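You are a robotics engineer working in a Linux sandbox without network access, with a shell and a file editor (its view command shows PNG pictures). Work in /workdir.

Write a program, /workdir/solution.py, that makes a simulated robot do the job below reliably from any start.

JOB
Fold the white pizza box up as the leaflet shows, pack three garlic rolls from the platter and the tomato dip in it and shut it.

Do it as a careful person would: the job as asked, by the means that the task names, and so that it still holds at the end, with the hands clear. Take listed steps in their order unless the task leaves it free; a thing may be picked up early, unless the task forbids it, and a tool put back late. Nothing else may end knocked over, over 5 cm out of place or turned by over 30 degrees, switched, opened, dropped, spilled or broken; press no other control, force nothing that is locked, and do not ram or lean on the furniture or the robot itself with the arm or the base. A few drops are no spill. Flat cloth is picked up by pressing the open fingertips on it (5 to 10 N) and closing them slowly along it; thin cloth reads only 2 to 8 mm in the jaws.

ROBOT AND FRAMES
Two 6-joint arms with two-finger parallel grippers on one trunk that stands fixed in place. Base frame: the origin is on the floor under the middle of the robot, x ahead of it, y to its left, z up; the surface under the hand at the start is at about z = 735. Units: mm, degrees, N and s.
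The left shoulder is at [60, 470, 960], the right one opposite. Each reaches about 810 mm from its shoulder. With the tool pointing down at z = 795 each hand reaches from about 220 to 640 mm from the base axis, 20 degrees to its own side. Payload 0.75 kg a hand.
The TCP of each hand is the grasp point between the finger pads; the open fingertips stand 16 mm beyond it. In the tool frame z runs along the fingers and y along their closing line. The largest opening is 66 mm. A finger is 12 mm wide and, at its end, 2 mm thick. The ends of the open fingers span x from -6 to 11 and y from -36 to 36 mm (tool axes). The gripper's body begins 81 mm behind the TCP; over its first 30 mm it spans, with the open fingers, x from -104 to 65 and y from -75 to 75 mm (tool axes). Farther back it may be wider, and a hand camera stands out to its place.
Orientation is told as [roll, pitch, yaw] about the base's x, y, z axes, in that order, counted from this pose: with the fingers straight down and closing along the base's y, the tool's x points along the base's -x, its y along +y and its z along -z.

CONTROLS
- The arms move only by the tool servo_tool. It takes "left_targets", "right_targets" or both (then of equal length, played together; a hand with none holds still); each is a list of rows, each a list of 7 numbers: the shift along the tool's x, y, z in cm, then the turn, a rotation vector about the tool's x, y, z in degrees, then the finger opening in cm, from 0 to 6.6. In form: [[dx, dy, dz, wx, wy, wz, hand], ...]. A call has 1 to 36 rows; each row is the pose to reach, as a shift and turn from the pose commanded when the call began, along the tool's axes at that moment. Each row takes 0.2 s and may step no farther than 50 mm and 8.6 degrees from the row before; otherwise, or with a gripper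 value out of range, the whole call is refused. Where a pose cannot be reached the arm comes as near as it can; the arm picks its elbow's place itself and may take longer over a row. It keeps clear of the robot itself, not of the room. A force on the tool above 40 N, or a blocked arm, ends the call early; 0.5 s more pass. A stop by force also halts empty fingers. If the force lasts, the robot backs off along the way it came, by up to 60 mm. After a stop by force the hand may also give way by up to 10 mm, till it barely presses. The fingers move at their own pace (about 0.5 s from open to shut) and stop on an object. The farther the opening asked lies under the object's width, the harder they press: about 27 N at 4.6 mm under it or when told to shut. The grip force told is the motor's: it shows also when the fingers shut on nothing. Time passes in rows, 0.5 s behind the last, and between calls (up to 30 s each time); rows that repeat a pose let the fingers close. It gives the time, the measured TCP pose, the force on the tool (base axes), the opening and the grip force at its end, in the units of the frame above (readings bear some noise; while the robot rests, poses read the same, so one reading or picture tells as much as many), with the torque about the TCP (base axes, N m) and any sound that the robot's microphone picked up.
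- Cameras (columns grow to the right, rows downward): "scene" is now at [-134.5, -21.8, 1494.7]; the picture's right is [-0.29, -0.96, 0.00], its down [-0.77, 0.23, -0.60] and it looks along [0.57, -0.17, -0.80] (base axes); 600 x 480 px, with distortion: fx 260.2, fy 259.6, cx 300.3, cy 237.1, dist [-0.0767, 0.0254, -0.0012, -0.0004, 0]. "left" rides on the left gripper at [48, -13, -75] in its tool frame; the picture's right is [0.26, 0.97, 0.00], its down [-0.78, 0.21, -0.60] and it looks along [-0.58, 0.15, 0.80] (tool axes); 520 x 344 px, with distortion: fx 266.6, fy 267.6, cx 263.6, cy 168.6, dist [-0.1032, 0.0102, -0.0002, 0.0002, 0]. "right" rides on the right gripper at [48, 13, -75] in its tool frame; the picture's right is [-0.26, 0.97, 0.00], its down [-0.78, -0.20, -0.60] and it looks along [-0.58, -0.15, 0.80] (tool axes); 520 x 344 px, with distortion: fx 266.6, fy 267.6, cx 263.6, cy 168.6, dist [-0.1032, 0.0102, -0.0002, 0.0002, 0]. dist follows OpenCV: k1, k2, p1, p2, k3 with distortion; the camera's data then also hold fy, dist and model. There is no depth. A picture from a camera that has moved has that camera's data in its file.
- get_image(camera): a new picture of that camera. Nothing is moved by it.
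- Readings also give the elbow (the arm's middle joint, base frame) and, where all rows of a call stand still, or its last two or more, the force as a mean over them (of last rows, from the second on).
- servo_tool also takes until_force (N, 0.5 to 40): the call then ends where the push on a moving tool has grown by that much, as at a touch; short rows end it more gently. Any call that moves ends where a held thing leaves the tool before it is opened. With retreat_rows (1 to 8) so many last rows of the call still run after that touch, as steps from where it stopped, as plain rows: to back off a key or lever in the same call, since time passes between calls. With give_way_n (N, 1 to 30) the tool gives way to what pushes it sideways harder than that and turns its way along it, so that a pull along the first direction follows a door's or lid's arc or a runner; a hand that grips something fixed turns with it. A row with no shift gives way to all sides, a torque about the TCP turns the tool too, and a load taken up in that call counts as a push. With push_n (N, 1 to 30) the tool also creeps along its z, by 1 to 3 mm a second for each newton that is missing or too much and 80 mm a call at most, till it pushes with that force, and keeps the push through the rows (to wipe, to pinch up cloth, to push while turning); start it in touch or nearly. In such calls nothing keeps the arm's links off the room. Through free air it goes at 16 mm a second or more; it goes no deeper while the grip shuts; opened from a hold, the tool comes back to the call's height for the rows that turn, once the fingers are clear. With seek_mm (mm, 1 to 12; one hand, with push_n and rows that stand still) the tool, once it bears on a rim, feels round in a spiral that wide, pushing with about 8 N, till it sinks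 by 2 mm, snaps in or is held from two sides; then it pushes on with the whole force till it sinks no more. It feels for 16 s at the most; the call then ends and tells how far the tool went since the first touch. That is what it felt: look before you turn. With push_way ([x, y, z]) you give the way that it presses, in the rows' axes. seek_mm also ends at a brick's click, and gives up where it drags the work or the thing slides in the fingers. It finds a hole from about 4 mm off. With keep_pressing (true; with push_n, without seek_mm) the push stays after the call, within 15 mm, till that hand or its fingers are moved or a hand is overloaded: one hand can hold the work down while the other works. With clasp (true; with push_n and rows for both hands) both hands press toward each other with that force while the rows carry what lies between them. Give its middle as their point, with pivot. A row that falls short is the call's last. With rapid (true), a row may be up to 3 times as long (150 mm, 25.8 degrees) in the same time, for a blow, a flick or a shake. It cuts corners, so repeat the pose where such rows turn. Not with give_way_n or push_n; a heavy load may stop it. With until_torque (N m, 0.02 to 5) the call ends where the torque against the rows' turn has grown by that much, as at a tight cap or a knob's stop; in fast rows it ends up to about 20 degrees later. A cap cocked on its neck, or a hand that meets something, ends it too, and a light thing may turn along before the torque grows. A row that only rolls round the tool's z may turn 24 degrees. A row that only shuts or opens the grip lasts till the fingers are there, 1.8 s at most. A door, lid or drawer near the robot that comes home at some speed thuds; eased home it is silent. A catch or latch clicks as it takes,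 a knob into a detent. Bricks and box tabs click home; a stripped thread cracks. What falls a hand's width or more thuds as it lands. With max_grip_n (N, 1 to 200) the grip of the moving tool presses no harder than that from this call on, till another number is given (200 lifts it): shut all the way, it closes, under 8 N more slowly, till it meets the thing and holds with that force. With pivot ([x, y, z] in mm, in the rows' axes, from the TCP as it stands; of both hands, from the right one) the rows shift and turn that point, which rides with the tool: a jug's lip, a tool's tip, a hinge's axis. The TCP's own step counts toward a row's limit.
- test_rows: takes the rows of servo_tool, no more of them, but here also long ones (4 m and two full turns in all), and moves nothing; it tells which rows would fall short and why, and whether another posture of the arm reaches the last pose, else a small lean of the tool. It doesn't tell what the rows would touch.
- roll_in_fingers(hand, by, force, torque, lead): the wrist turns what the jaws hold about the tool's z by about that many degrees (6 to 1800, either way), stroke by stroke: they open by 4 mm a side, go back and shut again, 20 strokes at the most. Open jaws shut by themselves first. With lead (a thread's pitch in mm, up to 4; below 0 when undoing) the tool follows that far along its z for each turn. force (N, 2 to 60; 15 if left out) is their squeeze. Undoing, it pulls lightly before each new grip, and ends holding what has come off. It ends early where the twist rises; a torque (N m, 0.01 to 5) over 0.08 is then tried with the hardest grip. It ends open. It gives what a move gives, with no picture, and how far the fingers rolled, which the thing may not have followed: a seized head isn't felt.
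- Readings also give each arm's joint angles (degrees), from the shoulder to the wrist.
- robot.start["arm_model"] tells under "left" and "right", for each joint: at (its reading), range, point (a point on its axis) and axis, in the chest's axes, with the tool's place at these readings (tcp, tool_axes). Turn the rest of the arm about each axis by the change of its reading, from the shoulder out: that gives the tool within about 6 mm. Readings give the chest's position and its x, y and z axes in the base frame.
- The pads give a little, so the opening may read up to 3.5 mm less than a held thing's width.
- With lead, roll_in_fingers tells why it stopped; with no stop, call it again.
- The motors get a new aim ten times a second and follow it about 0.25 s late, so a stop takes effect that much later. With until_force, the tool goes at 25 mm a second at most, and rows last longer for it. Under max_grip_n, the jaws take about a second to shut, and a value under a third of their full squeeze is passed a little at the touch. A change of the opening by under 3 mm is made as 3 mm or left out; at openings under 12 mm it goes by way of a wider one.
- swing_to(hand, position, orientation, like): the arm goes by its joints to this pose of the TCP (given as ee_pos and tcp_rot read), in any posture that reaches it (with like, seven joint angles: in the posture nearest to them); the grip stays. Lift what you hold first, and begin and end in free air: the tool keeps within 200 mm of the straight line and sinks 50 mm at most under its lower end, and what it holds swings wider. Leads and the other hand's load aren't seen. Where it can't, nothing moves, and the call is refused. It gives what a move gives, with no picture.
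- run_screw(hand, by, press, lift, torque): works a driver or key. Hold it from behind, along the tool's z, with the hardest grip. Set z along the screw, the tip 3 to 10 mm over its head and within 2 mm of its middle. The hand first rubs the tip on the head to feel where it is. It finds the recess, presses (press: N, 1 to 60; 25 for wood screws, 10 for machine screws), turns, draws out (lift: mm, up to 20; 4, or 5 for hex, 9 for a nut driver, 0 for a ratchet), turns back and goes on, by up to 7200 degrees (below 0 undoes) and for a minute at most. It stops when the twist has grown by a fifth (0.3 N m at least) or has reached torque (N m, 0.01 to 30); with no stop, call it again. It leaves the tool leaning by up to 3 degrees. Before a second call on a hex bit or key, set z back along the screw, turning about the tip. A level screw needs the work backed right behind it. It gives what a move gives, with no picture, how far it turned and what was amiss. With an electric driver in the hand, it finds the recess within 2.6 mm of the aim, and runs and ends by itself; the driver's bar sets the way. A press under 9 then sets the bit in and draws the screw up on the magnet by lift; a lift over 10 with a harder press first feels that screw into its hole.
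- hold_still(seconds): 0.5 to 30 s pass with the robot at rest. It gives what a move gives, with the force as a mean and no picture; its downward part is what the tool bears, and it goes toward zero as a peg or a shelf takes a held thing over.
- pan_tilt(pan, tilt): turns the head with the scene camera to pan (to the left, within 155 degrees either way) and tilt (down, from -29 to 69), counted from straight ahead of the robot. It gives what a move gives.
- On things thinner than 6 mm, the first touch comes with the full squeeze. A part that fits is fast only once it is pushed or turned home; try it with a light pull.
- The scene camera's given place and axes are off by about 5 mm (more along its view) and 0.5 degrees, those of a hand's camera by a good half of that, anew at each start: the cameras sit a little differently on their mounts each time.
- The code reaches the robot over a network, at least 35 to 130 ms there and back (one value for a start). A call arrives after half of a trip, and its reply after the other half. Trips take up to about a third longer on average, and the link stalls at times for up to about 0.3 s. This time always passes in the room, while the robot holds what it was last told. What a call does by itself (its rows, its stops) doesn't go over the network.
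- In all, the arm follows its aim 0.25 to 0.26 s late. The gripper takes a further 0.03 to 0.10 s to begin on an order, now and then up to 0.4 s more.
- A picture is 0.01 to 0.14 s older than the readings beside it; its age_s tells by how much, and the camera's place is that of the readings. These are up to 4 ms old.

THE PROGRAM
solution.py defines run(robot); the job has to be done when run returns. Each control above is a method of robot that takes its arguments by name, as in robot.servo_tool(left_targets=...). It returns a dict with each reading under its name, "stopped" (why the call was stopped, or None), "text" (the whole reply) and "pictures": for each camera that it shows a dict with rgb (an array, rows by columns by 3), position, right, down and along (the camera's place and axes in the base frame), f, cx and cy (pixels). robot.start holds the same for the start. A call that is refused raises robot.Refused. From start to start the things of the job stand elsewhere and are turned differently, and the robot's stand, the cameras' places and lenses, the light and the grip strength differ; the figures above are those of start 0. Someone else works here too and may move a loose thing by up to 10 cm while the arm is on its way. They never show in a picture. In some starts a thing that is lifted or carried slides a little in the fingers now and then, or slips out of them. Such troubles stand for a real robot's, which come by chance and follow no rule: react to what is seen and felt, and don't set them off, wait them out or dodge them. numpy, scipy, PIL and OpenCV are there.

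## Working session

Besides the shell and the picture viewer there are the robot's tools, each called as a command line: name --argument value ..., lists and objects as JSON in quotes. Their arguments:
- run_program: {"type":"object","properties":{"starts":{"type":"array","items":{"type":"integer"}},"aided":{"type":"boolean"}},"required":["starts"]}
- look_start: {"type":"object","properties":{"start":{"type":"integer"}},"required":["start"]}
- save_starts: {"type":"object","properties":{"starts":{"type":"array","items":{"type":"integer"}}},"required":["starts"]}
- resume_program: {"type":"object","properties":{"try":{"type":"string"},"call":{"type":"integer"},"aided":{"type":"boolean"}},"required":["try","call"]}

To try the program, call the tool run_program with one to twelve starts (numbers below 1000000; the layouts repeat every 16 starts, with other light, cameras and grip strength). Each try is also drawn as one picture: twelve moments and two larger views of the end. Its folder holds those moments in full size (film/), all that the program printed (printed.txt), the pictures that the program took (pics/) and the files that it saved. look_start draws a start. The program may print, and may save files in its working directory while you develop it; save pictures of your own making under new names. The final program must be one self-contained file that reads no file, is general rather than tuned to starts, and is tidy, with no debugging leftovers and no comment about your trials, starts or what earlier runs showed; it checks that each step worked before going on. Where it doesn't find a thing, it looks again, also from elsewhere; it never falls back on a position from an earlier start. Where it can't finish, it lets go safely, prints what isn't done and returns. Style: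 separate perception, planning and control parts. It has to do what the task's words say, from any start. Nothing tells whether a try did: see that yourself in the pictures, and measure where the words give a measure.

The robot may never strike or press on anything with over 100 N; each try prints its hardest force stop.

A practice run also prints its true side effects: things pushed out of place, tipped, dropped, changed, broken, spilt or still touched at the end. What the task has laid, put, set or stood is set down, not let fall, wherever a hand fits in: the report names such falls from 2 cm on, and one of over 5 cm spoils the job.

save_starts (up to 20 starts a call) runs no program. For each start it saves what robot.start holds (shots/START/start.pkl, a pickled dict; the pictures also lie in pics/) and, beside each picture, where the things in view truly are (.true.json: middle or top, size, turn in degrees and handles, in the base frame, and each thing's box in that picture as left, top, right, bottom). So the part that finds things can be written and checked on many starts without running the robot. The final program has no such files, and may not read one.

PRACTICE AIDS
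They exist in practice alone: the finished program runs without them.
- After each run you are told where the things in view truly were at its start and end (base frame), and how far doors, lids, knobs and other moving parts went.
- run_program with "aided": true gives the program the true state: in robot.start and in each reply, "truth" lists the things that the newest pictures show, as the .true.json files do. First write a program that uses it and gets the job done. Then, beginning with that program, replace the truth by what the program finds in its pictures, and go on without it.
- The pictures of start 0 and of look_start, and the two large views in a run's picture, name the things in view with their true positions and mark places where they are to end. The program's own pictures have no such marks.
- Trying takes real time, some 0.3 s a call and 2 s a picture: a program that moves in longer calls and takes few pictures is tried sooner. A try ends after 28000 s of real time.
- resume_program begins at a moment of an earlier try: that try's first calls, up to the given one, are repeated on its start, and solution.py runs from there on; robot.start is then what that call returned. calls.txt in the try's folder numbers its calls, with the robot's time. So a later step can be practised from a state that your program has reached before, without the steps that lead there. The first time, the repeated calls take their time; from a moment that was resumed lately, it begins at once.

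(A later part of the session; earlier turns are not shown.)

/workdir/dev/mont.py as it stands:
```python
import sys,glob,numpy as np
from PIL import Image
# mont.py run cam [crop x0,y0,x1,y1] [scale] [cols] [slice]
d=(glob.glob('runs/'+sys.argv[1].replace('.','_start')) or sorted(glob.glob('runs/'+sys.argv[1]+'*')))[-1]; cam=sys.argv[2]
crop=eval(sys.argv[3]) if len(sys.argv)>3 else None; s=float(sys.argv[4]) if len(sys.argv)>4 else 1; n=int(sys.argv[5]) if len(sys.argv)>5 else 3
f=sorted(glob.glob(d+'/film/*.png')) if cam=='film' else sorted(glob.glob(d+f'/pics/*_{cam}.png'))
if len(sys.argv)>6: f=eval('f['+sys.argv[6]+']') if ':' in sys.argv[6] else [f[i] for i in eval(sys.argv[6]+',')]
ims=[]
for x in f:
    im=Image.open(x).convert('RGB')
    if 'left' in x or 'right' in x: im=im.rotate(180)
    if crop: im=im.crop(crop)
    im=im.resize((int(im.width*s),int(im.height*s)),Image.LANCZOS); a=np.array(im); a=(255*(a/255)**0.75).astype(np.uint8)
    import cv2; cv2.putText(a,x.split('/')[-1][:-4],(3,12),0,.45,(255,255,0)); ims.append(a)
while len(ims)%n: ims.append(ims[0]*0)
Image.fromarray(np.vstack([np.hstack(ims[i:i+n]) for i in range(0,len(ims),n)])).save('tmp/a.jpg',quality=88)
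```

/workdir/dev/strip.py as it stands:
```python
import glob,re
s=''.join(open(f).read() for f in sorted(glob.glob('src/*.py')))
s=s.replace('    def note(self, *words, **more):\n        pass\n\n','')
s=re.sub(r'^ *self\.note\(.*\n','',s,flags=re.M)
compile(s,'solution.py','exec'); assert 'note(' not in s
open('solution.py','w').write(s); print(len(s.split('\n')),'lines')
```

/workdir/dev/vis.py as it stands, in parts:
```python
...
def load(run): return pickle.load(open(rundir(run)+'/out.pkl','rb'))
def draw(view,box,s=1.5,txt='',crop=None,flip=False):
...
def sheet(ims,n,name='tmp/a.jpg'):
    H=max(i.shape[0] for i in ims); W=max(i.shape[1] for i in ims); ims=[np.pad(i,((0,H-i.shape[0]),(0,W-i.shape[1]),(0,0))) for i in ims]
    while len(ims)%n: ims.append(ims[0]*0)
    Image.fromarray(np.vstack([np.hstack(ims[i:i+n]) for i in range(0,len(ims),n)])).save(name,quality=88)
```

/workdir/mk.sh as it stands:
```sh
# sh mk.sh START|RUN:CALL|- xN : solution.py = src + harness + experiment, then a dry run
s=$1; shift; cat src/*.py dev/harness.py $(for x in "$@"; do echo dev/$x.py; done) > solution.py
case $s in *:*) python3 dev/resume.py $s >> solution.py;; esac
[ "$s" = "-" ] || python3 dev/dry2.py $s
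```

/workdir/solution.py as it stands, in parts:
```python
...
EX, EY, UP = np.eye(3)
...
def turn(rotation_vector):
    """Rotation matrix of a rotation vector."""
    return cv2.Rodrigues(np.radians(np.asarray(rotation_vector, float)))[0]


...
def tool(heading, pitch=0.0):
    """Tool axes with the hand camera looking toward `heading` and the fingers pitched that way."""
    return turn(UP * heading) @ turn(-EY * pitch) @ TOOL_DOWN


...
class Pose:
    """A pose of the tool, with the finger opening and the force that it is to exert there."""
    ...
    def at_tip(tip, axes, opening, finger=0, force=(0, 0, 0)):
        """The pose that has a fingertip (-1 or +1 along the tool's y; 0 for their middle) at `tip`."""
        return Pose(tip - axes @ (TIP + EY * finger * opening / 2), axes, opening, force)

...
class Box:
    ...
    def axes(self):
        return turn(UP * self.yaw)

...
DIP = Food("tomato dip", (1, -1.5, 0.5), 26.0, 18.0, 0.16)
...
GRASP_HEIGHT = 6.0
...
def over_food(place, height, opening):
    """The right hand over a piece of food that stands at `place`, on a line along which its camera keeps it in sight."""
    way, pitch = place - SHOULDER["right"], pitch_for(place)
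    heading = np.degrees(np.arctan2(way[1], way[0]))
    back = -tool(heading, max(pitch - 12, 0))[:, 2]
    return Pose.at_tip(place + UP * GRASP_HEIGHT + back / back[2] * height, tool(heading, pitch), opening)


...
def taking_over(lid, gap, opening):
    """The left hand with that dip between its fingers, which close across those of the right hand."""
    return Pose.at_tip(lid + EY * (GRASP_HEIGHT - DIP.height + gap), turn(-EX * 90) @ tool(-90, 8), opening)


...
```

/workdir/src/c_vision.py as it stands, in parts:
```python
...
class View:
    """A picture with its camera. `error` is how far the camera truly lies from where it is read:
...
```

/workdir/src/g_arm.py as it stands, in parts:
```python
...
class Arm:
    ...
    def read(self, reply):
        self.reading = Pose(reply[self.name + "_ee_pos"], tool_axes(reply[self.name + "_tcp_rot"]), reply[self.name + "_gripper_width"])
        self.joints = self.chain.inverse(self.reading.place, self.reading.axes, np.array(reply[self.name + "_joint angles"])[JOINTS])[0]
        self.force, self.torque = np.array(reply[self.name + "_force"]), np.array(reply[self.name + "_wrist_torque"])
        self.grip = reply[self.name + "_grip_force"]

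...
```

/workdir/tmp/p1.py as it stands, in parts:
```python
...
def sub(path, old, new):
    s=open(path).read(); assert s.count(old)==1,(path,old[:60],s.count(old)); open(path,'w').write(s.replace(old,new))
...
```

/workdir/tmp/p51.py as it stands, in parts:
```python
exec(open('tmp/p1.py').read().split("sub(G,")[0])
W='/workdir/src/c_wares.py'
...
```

resume_program --try "044_start31" --call 549 --aided true

```text
start 31: the program ran to its end; ended at 1118 s after 63 calls; force stops 2, the hardest at 41 N; side effects: none; picture: runs/051_start31/film.png
truly, at the start (base frame, mm): white pizza box middle [356.0, 196.0, 736.0], turned -158.0 degrees; garlic roll middle [658.0, -260.0, 760.0], turned 1.0 degrees; white pizza box inside top [357.0, 194.0, 738.0], turned -158.0 degrees; garlic roll middle [498.0, -263.0, 760.0], turned 81.0 degrees; garlic roll middle [578.0, -262.0, 760.0], turned 41.0 degrees; tomato dip middle [418.0, -265.0, 760.0], turned 91.0 degrees; white pizza box back wall middle [396.0, 95.0, 736.0], turned to -0.0 degrees (shut 90.0, open 0.0); white pizza box right back ear middle [296.0, 56.0, 736.0], turned to 0.0 degrees (shut 90.0, open 0.0); white pizza box lid middle [435.0, -1.0, 736.0], turned to 0.0 degrees (shut 90.0, open 0.0); white pizza box right lid wing middle [345.0, -40.0, 736.0], turned to 0.0 degrees (shut 90.0, open 0.0); white pizza box right side middle [256.0, 156.0, 736.0], turned to 0.0 degrees (shut 90.0, open 0.0); white pizza box left back ear middle [496.0, 136.0, 736.0], turned to 0.0 degrees (shut 90.0, open 0.0); white pizza box lid flap middle [471.0, -92.0, 736.0], turned to 0.0 degrees (shut 90.0, open 0.0); white pizza box left lid wing middle [526.0, 33.0, 736.0], turned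 to 0.0 degrees (shut 90.0, open 0.0); platter middle [538.0, -263.0, 741.0], turned 91.0 degrees; white pizza box left side middle [457.0, 236.0, 736.0], turned to -0.0 degrees (shut 90.0, open 0.0)
truly, at the end (base frame, mm): white pizza box middle [416.0, -21.0, 737.0], turned 88.0 degrees; garlic roll middle [391.0, -49.0, 752.0], turned 91.0 degrees; white pizza box inside top [414.0, -21.0, 738.0], turned 88.0 degrees; garlic roll middle [445.0, 8.0, 752.0], turned 115.0 degrees; garlic roll middle [390.0, 5.0, 752.0], turned 113.0 degrees; tomato dip middle [445.0, -53.0, 751.0], turned -101.0 degrees; white pizza box left lid wing middle [231.0, -90.0, 826.0], turned to 98.0 degrees (shut 90.0, open 0.0); white pizza box left side middle [414.0, -103.0, 763.0], turned to 89.9 degrees (shut 90.0, open 0.0); white pizza box left back ear middle [334.0, -71.0, 763.0], turned to 85.5 degrees (shut 90.0, open 0.0); platter middle [538.0, -263.0, 741.0], turned 91.0 degrees; white pizza box lid middle [226.0, -15.0, 807.0], turned to 0.1 degrees (shut 90.0, open 0.0); white pizza box lid flap middle [156.0, -13.0, 870.0], turned to 43.4 degrees (shut 90.0, open 0.0); white pizza box right lid wing middle [236.0, 58.0, 826.0], turned to 100.4 degrees (shut 90.0, open 0.0); white pizza box back wall middle [312.0, -18.0, 751.0], turned to 32.8 degrees (shut 90.0, open 0.0); white pizza box wall top middle [495.0, -24.0, 789.0], turned to 94.9 degrees (shut 90.0, open 0.0); white pizza box right side middle [419.0, 60.0, 763.0], turned to 90.7 degrees (shut 90.0, open 0.0)
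truly, parts that move: white pizza box back wall turns from 90 (shut) to 0 (open) degrees: -0 at the start, -1.5 to 33.2 on the way, 32.8 at the end; white pizza box right back ear turns from 90 (shut) to 0 (open) degrees: 0 at the start, -78.9 to 160.9 on the way, 87.4 at the end; white pizza box lid turns from 90 (shut) to 0 (open) degrees: 0 at the start, -0.6 to 15.3 on the way, 0.1 at the end; white pizza box right lid wing turns from 90 (shut) to 0 (open) degrees: 0 at the start, 0 to 172 on the way, 100.4 at the end; white pizza box right side turns from 90 (shut) to 0 (open) degrees: 0 at the start, 0 to 162 on the way, 90.7 at the end; white pizza box left back ear turns from 90 (shut) to 0 (open) degrees: 0 at the start, -78.9 to 161.1 on the way, 85.5 at the end; white pizza box lid flap turns from 90 (shut) to 0 (open) degrees: 0 at the start, 0 to 99.2 on the way, 43.4 at the end; white pizza box left lid wing turns from 90 (shut) to 0 (open) degrees: 0 at the start, 0 to 172 on the way, 98 at the end
[('garlic roll', [391.0, -49.0, 752.0], 0), ('garlic roll', [445.0, 8.0, 752.0], 0), ('garlic roll', [390.0, 5.0, 752.0], 0), ('tomato dip', [445.0, -53.0, 751.0], 0)]
```

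```bash
cd /workdir && cut -c1-170 runs/051_start31/log.txt; python3 dev/mont.py 051.31 left "(0,0,520,344)" 0.8 3 ":6" >/dev/null 2>&1; ls runs/051_start31/pics | head -30
```

```text
553 1024s over box fit 86 0.64 d(-0,2,1) | (416,-21,-92) B=33
554 1024s inside [[-24.0, -30.0], [-28.0, 26.0], [30.0, -26.0]] outside [0, 0, 1] tip [-397 -105  204] F [-1 -1 -1] T [ 0.1  0.  -0.1] g 66/0 | (416,-21,-92) B=33
570 1045s over box fit 90 0.68 d(-0,2,1) | (416,-21,-92) B=33
571 1045s inside [[-24.0, -30.0], [-28.0, 28.0], [30.0, -24.0]] outside [0, 0, 1] tip [-396 -104  204] F [ 0 -1  0] T [ 0.  0. -0.] g 66/0 | (416,-21,-92) B=33
586 1065s food [ 474. -228.  747.] moved 13 tip [207  56 136] F [-1  1  2] T [-0. -0. -0.] g 66/0 | (416,-21,-92) B=33
588 1067s food [ 474. -228.  747.] moved 0 tip [201  70  70] F [ 1 -2  1] T [-0. -0.  0.] g 66/0 | (416,-21,-92) B=33
591 1073s grip tip [205  65  16] F [1 0 2] T [0.1 0.  0. ] g 43/8 | (416,-21,-92) B=33
593 1079s held out tip [ 23  15 234] F [0 0 1] T [-0.  -0.1  0. ] g 43/8 | (416,-21,-92) B=33
595 1084s lid [426.8 -43.4 968.8] tip [-51  15 239] F [-2 -3  1] T [-0.   0.1 -0. ] g 66/0 | (416,-21,-92) B=33
597 1085s lid [426.5 -42.3 968.1] tip [ -7  12 243] F [-1 -3  1] T [ 0.  -0.  -0.1] g 66/0 | (416,-21,-92) B=33
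600 1092s taken tip [ 42  14 232] F [-3 -3 -1] T [ 0.  -0.  -0.1] g 41/6 | (416,-21,-92) B=33
603 1101s over slot fit 32 0.58 d(0,1,1) | (416,-21,-92) B=33
605 1105s down tip [31 31 12] F [-1  0  3] T [-0.1  0.  -0. ] g 41/6 | (416,-21,-92) B=33
609 1114s over box fit 79 0.59 d(0,1,1) | (416,-21,-92) B=33
610 1114s inside [[-24.0, -30.0], [-28.0, 28.0], [30.0, -24.0], [29.0, 29.0]] outside [0, 0, 0] tip [-397 -112  200] F [2 3 0] T [ 0.1 -0.   0.1] g 66/0 | (416,-21,-92) B
612 1118s PACKED tip [-397 -113  200] F [ 1  2 -1] T [ 0. -0.  0.] g 66/0 | (416,-21,-92) F~90 T=95 I~84 B=33 P=43 Sf=90 Eff=90 Ebf=86 Wf=98 Sn~91 Efn~90 Ebn~87 Wn=100
[('garlic roll', [391.0, -49.0, 752.0], 0), ('garlic roll', [445.0, 8.0, 752.0], 0), ('garlic roll', [390.0, 5.0, 752.0], 0), ('tomato dip', [445.0, -53.0, 751.0], 0)]
611_right.json
611_right.png
612_scene.json
612_scene.png
614_right.json
614_right.png
616_right.json
616_right.png
618_right.json
618_right.png
620_right.json
620_right.png
622_right.json
622_right.png
625_right.json
625_right.png
628_right.json
628_right.png
629_scene.json
629_scene.png
631_right.json
631_right.png
633_right.json
633_right.png
635_right.json
635_right.png
637_right.json
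637_right.png
639_right.json
639_right.png
```

View /workdir/runs/051_start31/film.png

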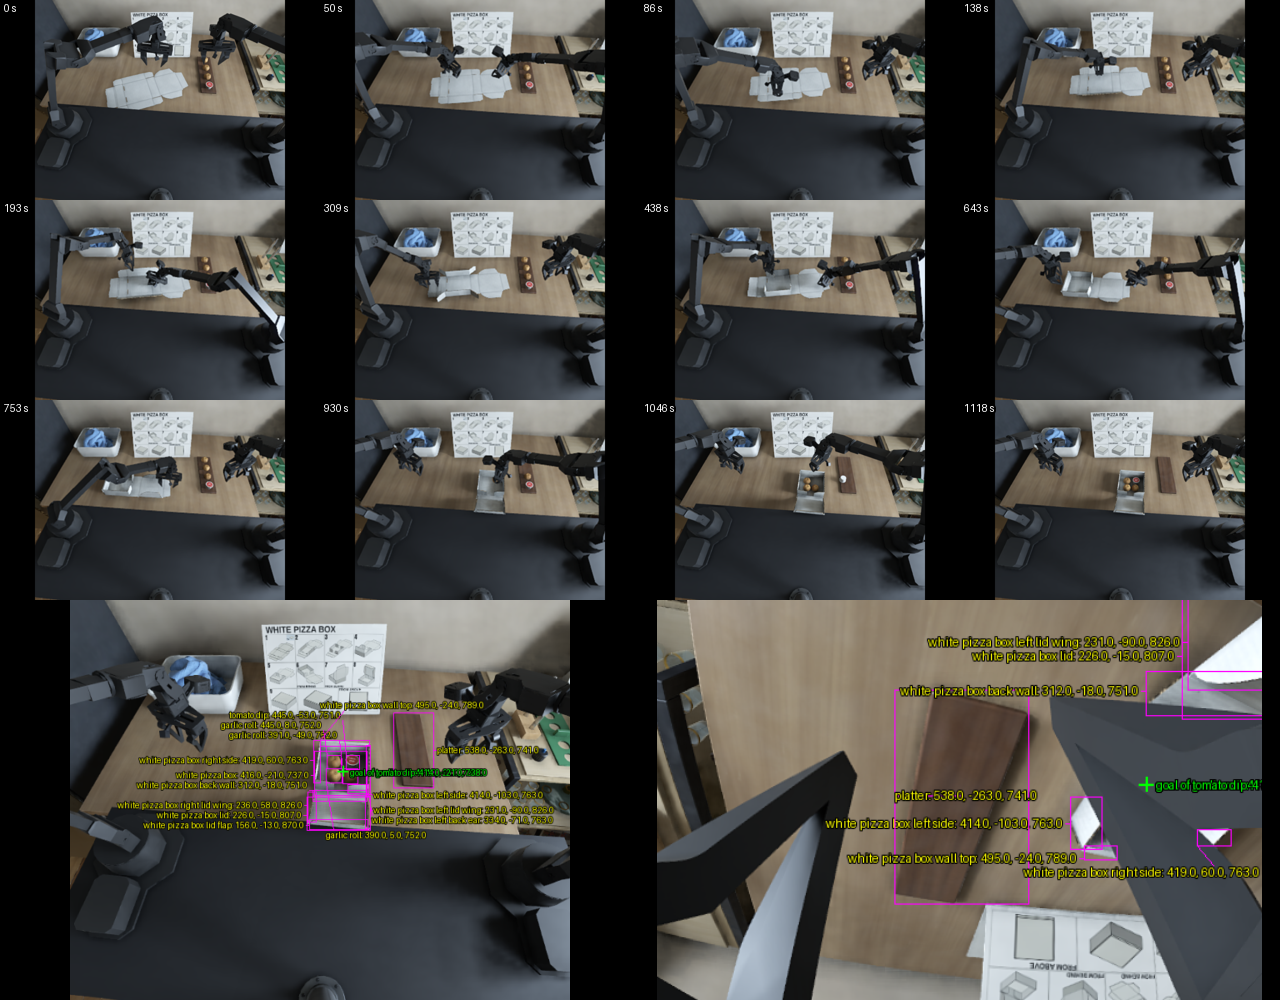

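```bash
cd /workdir && python3 - <<'EOF'
exec(open('dev/vis.py').read())
log=load('051.31'); ims=[]
for i,(name,k,rep,st) in enumerate(log[:42]):
    print(i+549,name,st and st[:3],rep.get('right_ee_pos'))
for i,(name,k,rep,st) in enumerate(log):
    if name=='get_image' and (st[1].startswith('pick') or st[1].startswith('turn_over')):
        ims.append(draw(View(rep['pictures'][k['camera']]),None,0.8,str(i+549)))
    if name=='get_image' and i+549 in (563,564,565): ims.append(draw(View(rep['pictures'][k['camera']]),None,0.8,str(i+549)))
sheet(ims,3)
EOF
```

```text
549 start None [417.6, -43.0, 919.3]
550 servo_tool ['<genexpr>:1224', 'insist:1224', 'rise:1264'] [417.6, -44.5, 977.9]
551 servo_tool ['<genexpr>:1224', 'insist:1224', 'park:1268'] [417.2, -44.2, 979.3]
552 servo_tool ['<genexpr>:1224', 'insist:1224', 'inventory:1779'] [418.4, -42.3, 920.0]
553 get_image ['view:660', 'classified:682', 'look:714'] None
554 get_image ['view:660', 'inventory:1785', 'pack:1886'] None
555 servo_tool ['<genexpr>:1224', 'insist:1224', 'sweep:1801'] [300.2, -321.9, 977.9]
556 get_image ['view:660', 'sweep:1802', 'pack:1893'] None
557 servo_tool ['<genexpr>:1224', 'insist:1224', 'sweep:1801'] [471.5, -304.2, 980.0]
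558 get_image ['view:660', 'sweep:1802', 'pack:1893'] None
559 servo_tool ['<genexpr>:1224', 'insist:1224', 'sweep:1801'] [444.1, -442.2, 977.8]
560 get_image ['view:660', 'sweep:1802', 'pack:1893'] None
561 servo_tool ['<genexpr>:1224', 'insist:1224', 'sweep:1801'] [242.4, -443.1, 974.7]
562 get_image ['view:660', 'sweep:1802', 'pack:1893'] None
563 servo_tool ['<genexpr>:1224', 'insist:1224', 'sweep:1801'] [455.1, -151.3, 980.5]
564 get_image ['view:660', 'sweep:1802', 'pack:1893'] None
565 servo_tool ['pick:1810', 'pack:1899', 'run:2056'] [481.4, -236.3, 948.2]
566 servo_tool ['pick:1813', 'pack:1899', 'run:2056'] [482.0, -236.6, 887.5]
567 get_image ['view:660', 'pick:1814', 'pack:1899'] None
568 servo_tool ['<genexpr>:1224', 'insist:1224', 'rise:1264'] [479.7, -237.1, 976.9]
569 servo_tool ['<genexpr>:1224', 'insist:1224', 'inventory:1779'] [418.8, -42.6, 920.3]
570 get_image ['view:660', 'classified:682', 'look:714'] None
571 get_image ['view:660', 'inventory:1785', 'pack:1886'] None
572 servo_tool ['<genexpr>:1224', 'insist:1224', 'sweep:1801'] [301.2, -321.7, 977.0]
573 get_image ['view:660', 'sweep:1802', 'pack:1893'] None
574 servo_tool ['<genexpr>:1224', 'insist:1224', 'sweep:1801'] [472.0, -304.6, 979.3]
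575 get_image ['view:660', 'sweep:1802', 'pack:1893'] None
576 servo_tool ['<genexpr>:1224', 'insist:1224', 'sweep:1801'] [445.0, -443.0, 977.3]
577 get_image ['view:660', 'sweep:1802', 'pack:1893'] None
578 servo_tool ['<genexpr>:1224', 'insist:1224', 'sweep:1801'] [242.9, -442.6, 975.0]
579 get_image ['view:660', 'sweep:1802', 'pack:1893'] None
580 servo_tool ['<genexpr>:1224', 'insist:1224', 'sweep:1801'] [455.4, -151.1, 980.4]
581 get_image ['view:660', 'sweep:1802', 'pack:1893'] None
582 servo_tool ['<genexpr>:1224', 'insist:1224', 'sweep:1801'] [302.0, -320.6, 977.3]
583 get_image ['view:660', 'sweep:1802', 'pack:1893'] None
584 servo_tool ['pick:1810', 'pack:1899', 'run:2056'] [462.6, -235.8, 947.3]
585 servo_tool ['pick:1813', 'pack:1899', 'run:2056'] [465.5, -236.3, 887.7]
586 get_image ['view:660', 'pick:1814', 'pack:1899'] None
587 servo_tool ['pick:1813', 'pack:1899', 'run:2056'] [480.2, -232.0, 822.0]
588 get_image ['view:660', 'pick:1814', 'pack:1899'] None
589 servo_tool ['settle:1232', 'pick:1832', 'pack:1899'] [476.1, -235.9, 800.2]
590 servo_tool ['pick:1833', 'pack:1899', 'run:2056'] [473.8, -236.5, 767.8]
```

View /workdir/tmp/a.jpg

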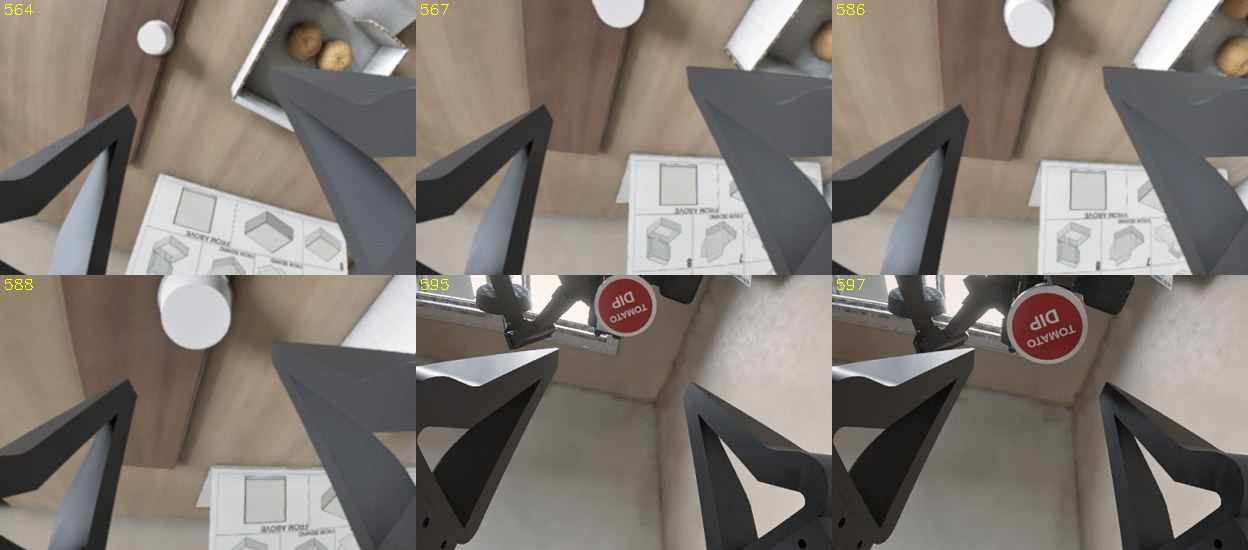

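```bash
cd /workdir && cat > tmp/p52.py <<'EOF'
exec(open('tmp/p1.py').read().split("sub(G,")[0])
sub(F,"max(pitch - 12, 0))[:, 2]","max(pitch - 4, 0))[:, 2]")
sub(F,'''    return Pose.at_tip(lid + EY * (GRASP_HEIGHT - DIP.height + gap), turn(-EX * 90) @ tool(-90, 8), opening)''',
'''    axes = turn(-EX * 90) @ tool(-90, 8)
    return Pose.at_tip(lid + EY * (GRASP_HEIGHT - DIP.height) + (EY + axes[:, 0] / 4) * gap, axes, opening)''')
EOF
python3 tmp/p52.py; sh mk.sh 044.31:549 x17 2>&1 | grep '!!'; sh mk.sh 4 dryall 2>&1 | grep -v table; rm -rf old/src_051; cp -r src old/src_051; python3 dev/strip.py; python3 - <<'EOF'
import runpy,sys,pickle
sys.path.insert(0,'dev')
g=runpy.run_path('solution.py'); print('loads', [k for k in g if k=='run'])
EOF
grep -n "truth\|open(\|pickle\|note" solution.py; python3 -m pyflakes solution.py 2>&1 | head
```

```text
  !! 30 [('stroke', 1443), ('pressing', 1431)] {'left platform': 10}
  !! 255 [('stroke', 1443), ('pressing', 1431)] {'left platform': 11}
  !! 305 [('stand_up', 1534), ('press_over', 1499)] {'left platform': 11}
['## 0 find the blank n=0 t=0', '## 1 slide it within reach n=5 t=0', '## 2 fold the sides up n=14 t=0', '## 3 fold the ears in n=107 t=0', '## 4 fold the front wall and lock the inner wall n=163 t=0', '## 5 crease the wings and the flap n=232 t=0', '## 6 raise the back wall and the lid n=358 t=0', '## 7 pack the rolls and the dip n=386 t=0', '## 8 shut the lid n=421 t=0']
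dry ok 447 calls
1889 lines
loads ['run']
python3.13: No module named pyflakes
```

run_program --starts '[96,97,98,99,100,101,102,103,104,105,106,107]'

```text
start 96: the program ran to its end; ended at 1016 s after 540 calls; force stops 2, the hardest at 40 N; side effects: none; picture: runs/052_start96/film.png
truly, at the start (base frame, mm): white pizza box middle [453.0, 157.0, 736.0], turned -179.0 degrees; garlic roll middle [451.0, -364.0, 760.0], turned -172.0 degrees; white pizza box inside top [453.0, 155.0, 738.0], turned -179.0 degrees; garlic roll middle [519.0, -407.0, 760.0], turned -132.0 degrees; garlic roll middle [384.0, -322.0, 760.0], turned 148.0 degrees; tomato dip middle [587.0, -450.0, 760.0], turned -122.0 degrees; white pizza box right back ear middle [346.0, 48.0, 736.0], turned to 0.0 degrees (shut 90.0, open 0.0); white pizza box right lid wing middle [358.0, -59.0, 736.0], turned to 0.0 degrees (shut 90.0, open 0.0); white pizza box back wall middle [454.0, 49.0, 736.0], turned to -0.0 degrees (shut 90.0, open 0.0); white pizza box lid middle [455.0, -54.0, 736.0], turned to 0.0 degrees (shut 90.0, open 0.0); white pizza box right side middle [345.0, 156.0, 736.0], turned to -0.0 degrees (shut 90.0, open 0.0); white pizza box lid flap middle [456.0, -153.0, 736.0], turned to 0.0 degrees (shut 90.0, open 0.0); white pizza box left lid wing middle [553.0, -57.0, 736.0], turned to 0.0 degrees (shut 90.0, open 0.0); white pizza box left back ear middle [562.0, 51.0, 736.0], turned to 0.0 degrees (shut 90.0, open 0.0); white pizza box right front ear middle [344.0, 263.0, 736.0], turned to -0.0 degrees (shut 90.0, open 0.0); white pizza box left side middle [561.0, 158.0, 736.0], turned to -0.0 degrees (shut 90.0, open 0.0)
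truly, at the end (base frame, mm): white pizza box middle [380.0, 206.0, 736.0], turned 179.0 degrees; white pizza box wall top middle [381.0, 285.0, 789.0], turned to 94.8 degrees (shut 90.0, open 0.0); white pizza box right lid wing middle [306.0, 203.0, 768.0], turned to 97.9 degrees (shut 90.0, open 0.0); white pizza box lid middle [380.0, 199.0, 789.0], turned to 92.9 degrees (shut 90.0, open 0.0); white pizza box right side middle [299.0, 207.0, 763.0], turned to 89.8 degrees (shut 90.0, open 0.0); white pizza box lid flap middle [381.0, 277.0, 766.0], turned to 86.8 degrees (shut 90.0, open 0.0); white pizza box inner wall middle [381.0, 281.0, 763.0], turned to 84.4 degrees (shut 90.0, open 0.0); white pizza box front wall middle [381.0, 288.0, 763.0], turned to 89.5 degrees (shut 90.0, open 0.0); white pizza box back wall middle [379.0, 124.0, 763.0], turned to 87.7 degrees (shut 90.0, open 0.0); white pizza box left side middle [462.0, 205.0, 763.0], turned to 89.8 degrees (shut 90.0, open 0.0); platter middle [485.0, -386.0, 741.0], turned -122.0 degrees
truly, parts that move: white pizza box right back ear turns from 90 (shut) to 0 (open) degrees: 0 at the start, -78.9 to 162 on the way, 89.5 at the end; white pizza box right lid wing turns from 90 (shut) to 0 (open) degrees: 0 at the start, 0 to 172 on the way, 97.9 at the end; white pizza box back wall turns from 90 (shut) to 0 (open) degrees: -0 at the start, -1.5 to 90.5 on the way, 87.7 at the end; white pizza box lid turns from 90 (shut) to 0 (open) degrees: 0 at the start, -0.4 to 92.9 on the way, 92.9 at the end; white pizza box right side turns from 90 (shut) to 0 (open) degrees: -0 at the start, -0 to 161.5 on the way, 89.8 at the end; white pizza box lid flap turns from 90 (shut) to 0 (open) degrees: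 0 at the start, 0 to 109.5 on the way, 86.8 at the end; white pizza box left lid wing turns from 90 (shut) to 0 (open) degrees: 0 at the start, 0 to 172 on the way, 98.9 at the end; white pizza box left back ear turns from 90 (shut) to 0 (open) degrees: 0 at the start, -78.9 to 161.4 on the way, 89.5 at the end
The box is folded, packed and shut.

start 97: the program ran to its end; ended at 609 s after 348 calls; force stops 7, the hardest at 52 N; side effects: none; picture: runs/052_start97/film.png
truly, at the start (base frame, mm): white pizza box middle [381.0, 103.0, 736.0], turned -139.0 degrees; garlic roll middle [331.0, -466.0, 760.0], turned -107.0 degrees; white pizza box inside top [382.0, 101.0, 738.0], turned -139.0 degrees; garlic roll middle [354.0, -389.0, 760.0], turned -67.0 degrees; garlic roll middle [377.0, -312.0, 760.0], turned -27.0 degrees; tomato dip middle [400.0, -236.0, 760.0], turned -17.0 degrees; white pizza box right side middle [299.0, 32.0, 736.0], turned to -0.0 degrees (shut 90.0, open 0.0); white pizza box right back ear middle [369.0, -49.0, 736.0], turned to 0.0 degrees (shut 90.0, open 0.0); white pizza box back wall middle [451.0, 20.0, 736.0], turned to -0.0 degrees (shut 90.0, open 0.0); white pizza box right front ear middle [229.0, 114.0, 736.0], turned to -0.0 degrees (shut 90.0, open 0.0); white pizza box right lid wing middle [447.0, -124.0, 736.0], turned to 0.0 degrees (shut 90.0, open 0.0); white pizza box front wall middle [311.0, 185.0, 736.0], turned to -0.0 degrees (shut 90.0, open 0.0); white pizza box lid middle [518.0, -58.0, 736.0], turned to 0.0 degrees (shut 90.0, open 0.0); white pizza box left side middle [463.0, 173.0, 736.0], turned to -0.0 degrees (shut 90.0, open 0.0); white pizza box left back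 ear middle [533.0, 91.0, 736.0], turned to 0.0 degrees (shut 90.0, open 0.0); white pizza box wall top middle [291.0, 208.0, 736.0], turned to -0.0 degrees (shut 90.0, open 0.0)
truly, at the end (base frame, mm): white pizza box middle [409.0, 168.0, 737.0], turned -169.0 degrees; garlic roll middle [331.0, -466.0, 760.0], turned -107.0 degrees; white pizza box inside top [410.0, 166.0, 738.0], turned -169.0 degrees; garlic roll middle [354.0, -389.0, 760.0], turned -67.0 degrees; garlic roll middle [377.0, -312.0, 760.0], turned -27.0 degrees; tomato dip middle [400.0, -236.0, 760.0], turned -17.0 degrees; white pizza box inner wall middle [390.0, 264.0, 802.0], turned to 66.5 degrees (shut 90.0, open 0.0); white pizza box wall top middle [386.0, 282.0, 781.0], turned to 20.1 degrees (shut 90.0, open 0.0); white pizza box right front ear middle [343.0, 235.0, 763.0], turned to 88.3 degrees (shut 90.0, open 0.0); white pizza box front wall middle [390.0, 265.0, 757.0], turned to 50.9 degrees (shut 90.0, open 0.0); white pizza box left back ear middle [476.0, 101.0, 763.0], turned to 87.9 degrees (shut 90.0, open 0.0); white pizza box right back ear middle [374.0, 80.0, 763.0], turned to 87.2 degrees (shut 90.0, open 0.0); white pizza box left side middle [489.0, 184.0, 763.0], turned to 89.5 degrees (shut 90.0, open 0.0); white pizza box left front ear middle [445.0, 256.0, 763.0], turned to 88.1 degrees (shut 90.0, open 0.0); white pizza box right side middle [330.0, 152.0, 763.0], turned to 90.5 degrees (shut 90.0, open 0.0); white pizza box back wall middle [431.0, 62.0, 737.0], turned to 0.0 degrees (shut 90.0, open 0.0)
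truly, parts that move: white pizza box right side turns from 90 (shut) to 0 (open) degrees: -0 at the start, -0 to 160.5 on the way, 90.5 at the end; white pizza box right back ear turns from 90 (shut) to 0 (open) degrees: 0 at the start, -68.3 to 161 on the way, 87.2 at the end; white pizza box back wall turns from 90 (shut) to 0 (open) degrees: -0 at the start, -1.9 to 1.3 on the way, 0 at the end; white pizza box right front ear turns from 90 (shut) to 0 (open) degrees: -0 at the start, -76.2 to 161.2 on the way, 88.3 at the end; white pizza box right lid wing turns from 90 (shut) to 0 (open) degrees: 0 at the start, 0 to 0.8 on the way, 0.8 at the end; white pizza box front wall turns from 90 (shut) to 0 (open) degrees: -0 at the start, -0.1 to 90.5 on the way, 50.9 at the end; white pizza box lid turns from 90 (shut) to 0 (open) degrees: 0 at the start, -0.2 to 2.2 on the way, -0.1 at the end; white pizza box left side turns from 90 (shut) to 0 (open) degrees: -0 at the start, -0 to 161.6 on the way, 89.5 at the end
Stopped: the tabs of the inner wall did not click in. Not done: fold the front wall and lock the inner wall; crease the wings and the flap; raise the back wall and the lid; pack the rolls and the dip; shut the lid.

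start 98: the program ran to its end; ended at 1115 s after 592 calls; force stops 0; side effects: none; picture: runs/052_start98/film.png
truly, at the start (base frame, mm): white pizza box middle [396.0, 226.0, 736.0], turned -153.0 degrees; garlic roll middle [433.0, -252.0, 760.0], turned -168.0 degrees; white pizza box inside top [397.0, 225.0, 738.0], turned -153.0 degrees; garlic roll middle [362.0, -215.0, 760.0], turned 152.0 degrees; garlic roll middle [503.0, -290.0, 760.0], turned -128.0 degrees; tomato dip middle [574.0, -328.0, 760.0], turned -118.0 degrees; platter middle [468.0, -271.0, 741.0], turned -118.0 degrees; white pizza box right back ear middle [349.0, 81.0, 736.0], turned to 0.0 degrees (shut 90.0, open 0.0); white pizza box right lid wing middle [407.0, -9.0, 736.0], turned to 0.0 degrees (shut 90.0, open 0.0); white pizza box right side middle [300.0, 177.0, 736.0], turned to -0.0 degrees (shut 90.0, open 0.0); white pizza box back wall middle [445.0, 130.0, 736.0], turned to -0.0 degrees (shut 90.0, open 0.0); white pizza box lid middle [492.0, 38.0, 736.0], turned to 0.0 degrees (shut 90.0, open 0.0); white pizza box right front ear middle [251.0, 272.0, 736.0], turned to -0.0 degrees (shut 90.0, open 0.0); white pizza box lid flap middle [537.0, -49.0, 736.0], turned to 0.0 degrees (shut 90.0, open 0.0); white pizza box front wall middle [346.0, 322.0, 736.0], turned to -0.0 degrees (shut 90.0, open 0.0); white pizza box left back ear middle [541.0, 180.0, 736.0], turned to 0.0 degrees (shut 90.0, open 0.0)
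truly, at the end (base frame, mm): white pizza box middle [381.0, 205.0, 736.0], turned -180.0 degrees; white pizza box wall top middle [381.0, 284.0, 789.0], turned to 94.8 degrees (shut 90.0, open 0.0); white pizza box right lid wing middle [308.0, 201.0, 766.0], turned to 100.0 degrees (shut 90.0, open 0.0); white pizza box right side middle [300.0, 205.0, 763.0], turned to 89.8 degrees (shut 90.0, open 0.0); white pizza box lid middle [381.0, 198.0, 786.0], turned to 94.7 degrees (shut 90.0, open 0.0); white pizza box inner wall middle [381.0, 280.0, 763.0], turned to 84.5 degrees (shut 90.0, open 0.0); white pizza box front wall middle [381.0, 287.0, 763.0], turned to 89.5 degrees (shut 90.0, open 0.0); white pizza box lid flap middle [381.0, 276.0, 761.0], turned to 85.1 degrees (shut 90.0, open 0.0); white pizza box back wall middle [382.0, 123.0, 763.0], turned to 87.8 degrees (shut 90.0, open 0.0); white pizza box left side middle [463.0, 206.0, 763.0], turned to 89.8 degrees (shut 90.0, open 0.0); platter middle [468.0, -271.0, 741.0], turned -118.0 degrees
truly, parts that move: white pizza box right back ear turns from 90 (shut) to 0 (open) degrees: 0 at the start, -78.9 to 161.1 on the way, 89.5 at the end; white pizza box right lid wing turns from 90 (shut) to 0 (open) degrees: 0 at the start, 0 to 172 on the way, 100 at the end; white pizza box right side turns from 90 (shut) to 0 (open) degrees: -0 at the start, -0 to 161.9 on the way, 89.8 at the end; white pizza box back wall turns from 90 (shut) to 0 (open) degrees: -0 at the start, -1 to 90.5 on the way, 87.8 at the end; white pizza box lid turns from 90 (shut) to 0 (open) degrees: 0 at the start, -0.5 to 94.7 on the way, 94.7 at the end; white pizza box right front ear turns from 90 (shut) to 0 (open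) degrees: -0 at the start, -78.9 to 161.1 on the way, 89.6 at the end; white pizza box lid flap turns from 90 (shut) to 0 (open) degrees: 0 at the start, 0 to 100.1 on the way, 85.1 at the end; white pizza box front wall turns from 90 (shut) to 0 (open) degrees: -0 at the start, -0.1 to 90.5 on the way, 89.5 at the end
The box is folded, packed and shut.

start 99: the program ran to its end; ended at 1143 s after 587 calls; force stops 0; side effects: none; picture: runs/052_start99/film.png
truly, at the start (base frame, mm): white pizza box middle [389.0, 80.0, 736.0], turned -159.0 degrees; garlic roll middle [288.0, -295.0, 760.0], turned 174.0 degrees; white pizza box inside top [390.0, 78.0, 738.0], turned -159.0 degrees; garlic roll middle [447.0, -312.0, 760.0], turned -106.0 degrees; garlic roll middle [368.0, -303.0, 760.0], turned -146.0 degrees; tomato dip middle [527.0, -320.0, 760.0], turned -96.0 degrees; white pizza box right side middle [288.0, 41.0, 736.0], turned to -0.0 degrees (shut 90.0, open 0.0); white pizza box right back ear middle [326.0, -59.0, 736.0], turned to 0.0 degrees (shut 90.0, open 0.0); platter middle [408.0, -308.0, 741.0], turned -96.0 degrees; white pizza box back wall middle [428.0, -22.0, 736.0], turned to -0.0 degrees (shut 90.0, open 0.0); white pizza box right front ear middle [250.0, 142.0, 736.0], turned to -0.0 degrees (shut 90.0, open 0.0); white pizza box right lid wing middle [374.0, -156.0, 736.0], turned to 0.0 degrees (shut 90.0, open 0.0); white pizza box front wall middle [351.0, 181.0, 736.0], turned to -0.0 degrees (shut 90.0, open 0.0); white pizza box lid middle [464.0, -118.0, 736.0], turned to 0.0 degrees (shut 90.0, open 0.0); white pizza box wall top middle [341.0, 209.0, 736.0], turned to -0.0 degrees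 (shut 90.0, open 0.0); white pizza box lid flap middle [499.0, -210.0, 736.0], turned to 0.0 degrees (shut 90.0, open 0.0)
truly, at the end (base frame, mm): white pizza box middle [389.0, 207.0, 736.0], turned 180.0 degrees; white pizza box wall top middle [389.0, 285.0, 789.0], turned to 94.2 degrees (shut 90.0, open 0.0); white pizza box right lid wing middle [315.0, 203.0, 769.0], turned to 100.2 degrees (shut 90.0, open 0.0); white pizza box lid middle [389.0, 200.0, 789.0], turned to 92.7 degrees (shut 90.0, open 0.0); white pizza box right side middle [307.0, 207.0, 763.0], turned to 89.7 degrees (shut 90.0, open 0.0); white pizza box lid flap middle [389.0, 277.0, 766.0], turned to 87.0 degrees (shut 90.0, open 0.0); white pizza box inner wall middle [389.0, 281.0, 763.0], turned to 85.1 degrees (shut 90.0, open 0.0); white pizza box front wall middle [389.0, 288.0, 763.0], turned to 89.5 degrees (shut 90.0, open 0.0); white pizza box back wall middle [389.0, 124.0, 763.0], turned to 87.7 degrees (shut 90.0, open 0.0); white pizza box left side middle [470.0, 206.0, 763.0], turned to 89.7 degrees (shut 90.0, open 0.0); platter middle [411.0, -305.0, 741.0], turned -97.0 degrees
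truly, parts that move: white pizza box right side turns from 90 (shut) to 0 (open) degrees: -0 at the start, -0 to 161.5 on the way, 89.7 at the end; white pizza box right back ear turns from 90 (shut) to 0 (open) degrees: 0 at the start, -73.7 to 160.9 on the way, 89.5 at the end; white pizza box back wall turns from 90 (shut) to 0 (open) degrees: -0 at the start, -2.3 to 90.5 on the way, 87.7 at the end; white pizza box right front ear turns from 90 (shut) to 0 (open) degrees: -0 at the start, -78.9 to 160.5 on the way, 89.6 at the end; white pizza box right lid wing turns from 90 (shut) to 0 (open) degrees: 0 at the start, 0 to 172 on the way, 100.2 at the end; white pizza box front wall turns from 90 (shut) to 0 (open) degrees: -0 at the start, -0.1 to 90.5 on the way, 89.5 at the end; white pizza box lid turns from 90 (shut) to 0 (open) degrees: 0 at the start, -0.6 to 92.7 on the way, 92.7 at the end; white pizza box wall top turns from 90 (shut) to 0 (open) degrees: -0 at the start, -0 to 98.2 on the way, 94.2 at the end
The box is folded, packed and shut.

start 100: the program ran to its end; ended at 1064 s after 586 calls; force stops 0; side effects: none; picture: runs/052_start100/film.png
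truly, at the start (base frame, mm): white pizza box middle [407.0, 174.0, 736.0], turned -178.0 degrees; garlic roll middle [378.0, -264.0, 760.0], turned -163.0 degrees; white pizza box inside top [407.0, 172.0, 738.0], turned -178.0 degrees; garlic roll middle [452.0, -295.0, 760.0], turned -123.0 degrees; garlic roll middle [305.0, -232.0, 760.0], turned 157.0 degrees; tomato dip middle [526.0, -326.0, 760.0], turned -113.0 degrees; platter middle [415.0, -279.0, 741.0], turned -113.0 degrees; white pizza box right back ear middle [303.0, 62.0, 736.0], turned to 0.0 degrees (shut 90.0, open 0.0); white pizza box back wall middle [411.0, 65.0, 736.0], turned to -0.0 degrees (shut 90.0, open 0.0); white pizza box right lid wing middle [318.0, -45.0, 736.0], turned to 0.0 degrees (shut 90.0, open 0.0); white pizza box right side middle [299.0, 169.0, 736.0], turned to -0.0 degrees (shut 90.0, open 0.0); white pizza box lid middle [415.0, -37.0, 736.0], turned to 0.0 degrees (shut 90.0, open 0.0); white pizza box left back ear middle [519.0, 71.0, 736.0], turned to 0.0 degrees (shut 90.0, open 0.0); white pizza box lid flap middle [419.0, -136.0, 736.0], turned to 0.0 degrees (shut 90.0, open 0.0); white pizza box left lid wing middle [513.0, -37.0, 736.0], turned to 0.0 degrees (shut 90.0, open 0.0); white pizza box left side middle [515.0, 178.0, 736.0], turned to -0.0 degrees (shut 90.0, open 0.0)
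truly, at the end (base frame, mm): white pizza box middle [391.0, 202.0, 736.0], turned 179.0 degrees; white pizza box wall top middle [392.0, 281.0, 789.0], turned to 94.4 degrees (shut 90.0, open 0.0); white pizza box right lid wing middle [317.0, 200.0, 769.0], turned to 99.4 degrees (shut 90.0, open 0.0); white pizza box right side middle [309.0, 204.0, 763.0], turned to 89.8 degrees (shut 90.0, open 0.0); white pizza box lid middle [391.0, 195.0, 789.0], turned to 92.8 degrees (shut 90.0, open 0.0); white pizza box lid flap middle [392.0, 273.0, 766.0], turned to 86.9 degrees (shut 90.0, open 0.0); white pizza box inner wall middle [392.0, 277.0, 763.0], turned to 84.8 degrees (shut 90.0, open 0.0); white pizza box front wall middle [392.0, 284.0, 763.0], turned to 89.5 degrees (shut 90.0, open 0.0); white pizza box back wall middle [390.0, 120.0, 763.0], turned to 87.7 degrees (shut 90.0, open 0.0); white pizza box left side middle [472.0, 201.0, 763.0], turned to 89.8 degrees (shut 90.0, open 0.0); platter middle [415.0, -279.0, 741.0], turned -113.0 degrees
truly, parts that move: white pizza box right back ear turns from 90 (shut) to 0 (open) degrees: 0 at the start, -78.5 to 162.2 on the way, 89.5 at the end; white pizza box back wall turns from 90 (shut) to 0 (open) degrees: -0 at the start, -2 to 90.5 on the way, 87.7 at the end; white pizza box right lid wing turns from 90 (shut) to 0 (open) degrees: 0 at the start, 0 to 172 on the way, 99.4 at the end; white pizza box right side turns from 90 (shut) to 0 (open) degrees: -0 at the start, -0 to 161.2 on the way, 89.8 at the end; white pizza box lid turns from 90 (shut) to 0 (open) degrees: 0 at the start, -0.5 to 92.8 on the way, 92.8 at the end; white pizza box left back ear turns from 90 (shut) to 0 (open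) degrees: 0 at the start, -78.9 to 161.7 on the way, 89.5 at the end; white pizza box lid flap turns from 90 (shut) to 0 (open) degrees: 0 at the start, 0 to 114.8 on the way, 86.9 at the end; white pizza box left lid wing turns from 90 (shut) to 0 (open) degrees: 0 at the start, 0 to 172 on the way, 99.4 at the end
The box is folded, packed and shut.

start 101: the program ran to its end; ended at 1080 s after 585 calls; force stops 2, the hardest at 40 N; side effects: none; picture: runs/052_start101/film.png
truly, at the start (base frame, mm): white pizza box middle [343.0, 92.0, 736.0], turned -132.0 degrees; garlic roll middle [454.0, -260.0, 760.0], turned 86.0 degrees; white pizza box inside top [344.0, 91.0, 738.0], turned -132.0 degrees; garlic roll middle [534.0, -252.0, 760.0], turned 46.0 degrees; garlic roll middle [614.0, -244.0, 760.0], turned 6.0 degrees; tomato dip middle [375.0, -268.0, 760.0], turned 96.0 degrees; white pizza box right side middle [271.0, 11.0, 736.0], turned to -0.0 degrees (shut 90.0, open 0.0); white pizza box front wall middle [263.0, 164.0, 736.0], turned to -0.0 degrees (shut 90.0, open 0.0); white pizza box right back ear middle [351.0, -60.0, 736.0], turned to 0.0 degrees (shut 90.0, open 0.0); white pizza box wall top middle [240.0, 184.0, 736.0], turned to -0.0 degrees (shut 90.0, open 0.0); white pizza box back wall middle [424.0, 19.0, 736.0], turned to -0.0 degrees (shut 90.0, open 0.0); white pizza box inner wall middle [219.0, 204.0, 736.0], turned to -0.0 degrees (shut 90.0, open 0.0); platter middle [494.0, -256.0, 741.0], turned 96.0 degrees; white pizza box left side middle [416.0, 172.0, 736.0], turned to -0.0 degrees (shut 90.0, open 0.0); white pizza box right lid wing middle [438.0, -124.0, 736.0], turned to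 0.0 degrees (shut 90.0, open 0.0); white pizza box left front ear middle [335.0, 244.0, 736.0], turned to -0.0 degrees (shut 90.0, open 0.0)
truly, at the end (base frame, mm): white pizza box middle [380.0, 206.0, 736.0], turned -180.0 degrees; white pizza box wall top middle [379.0, 284.0, 789.0], turned to 93.9 degrees (shut 90.0, open 0.0); white pizza box right lid wing middle [306.0, 202.0, 769.0], turned to 99.1 degrees (shut 90.0, open 0.0); white pizza box lid middle [380.0, 199.0, 789.0], turned to 92.7 degrees (shut 90.0, open 0.0); white pizza box right side middle [298.0, 205.0, 763.0], turned to 89.9 degrees (shut 90.0, open 0.0); white pizza box lid flap middle [379.0, 276.0, 766.0], turned to 87.0 degrees (shut 90.0, open 0.0); white pizza box inner wall middle [379.0, 280.0, 763.0], turned to 85.3 degrees (shut 90.0, open 0.0); white pizza box front wall middle [379.0, 287.0, 763.0], turned to 89.5 degrees (shut 90.0, open 0.0); white pizza box back wall middle [380.0, 123.0, 763.0], turned to 87.7 degrees (shut 90.0, open 0.0); white pizza box left side middle [461.0, 206.0, 763.0], turned to 89.8 degrees (shut 90.0, open 0.0); platter middle [494.0, -256.0, 741.0], turned 96.0 degrees
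truly, parts that move: white pizza box right side turns from 90 (shut) to 0 (open) degrees: -0 at the start, -0 to 161.2 on the way, 89.9 at the end; white pizza box front wall turns from 90 (shut) to 0 (open) degrees: -0 at the start, -0.1 to 90.5 on the way, 89.5 at the end; white pizza box right back ear turns from 90 (shut) to 0 (open) degrees: 0 at the start, -78.6 to 163 on the way, 89.5 at the end; white pizza box wall top turns from 90 (shut) to 0 (open) degrees: -0 at the start, -0 to 97.6 on the way, 93.9 at the end; white pizza box back wall turns from 90 (shut) to 0 (open) degrees: -0 at the start, -1.9 to 90.5 on the way, 87.7 at the end; white pizza box inner wall turns from 90 (shut) to 0 (open) degrees: -0 at the start, -0.3 to 109.3 on the way, 85.3 at the end; white pizza box left side turns from 90 (shut) to 0 (open) degrees: -0 at the start, -0 to 161.6 on the way, 89.8 at the end; white pizza box right lid wing turns from 90 (shut) to 0 (open) degrees: 0 at the start, 0 to 172 on the way, 99.1 at the end
The box is folded, packed and shut.

start 102: the program ran to its end; ended at 1055 s after 546 calls; force stops 1, the hardest at 46 N; side effects: none; picture: runs/052_start102/film.png
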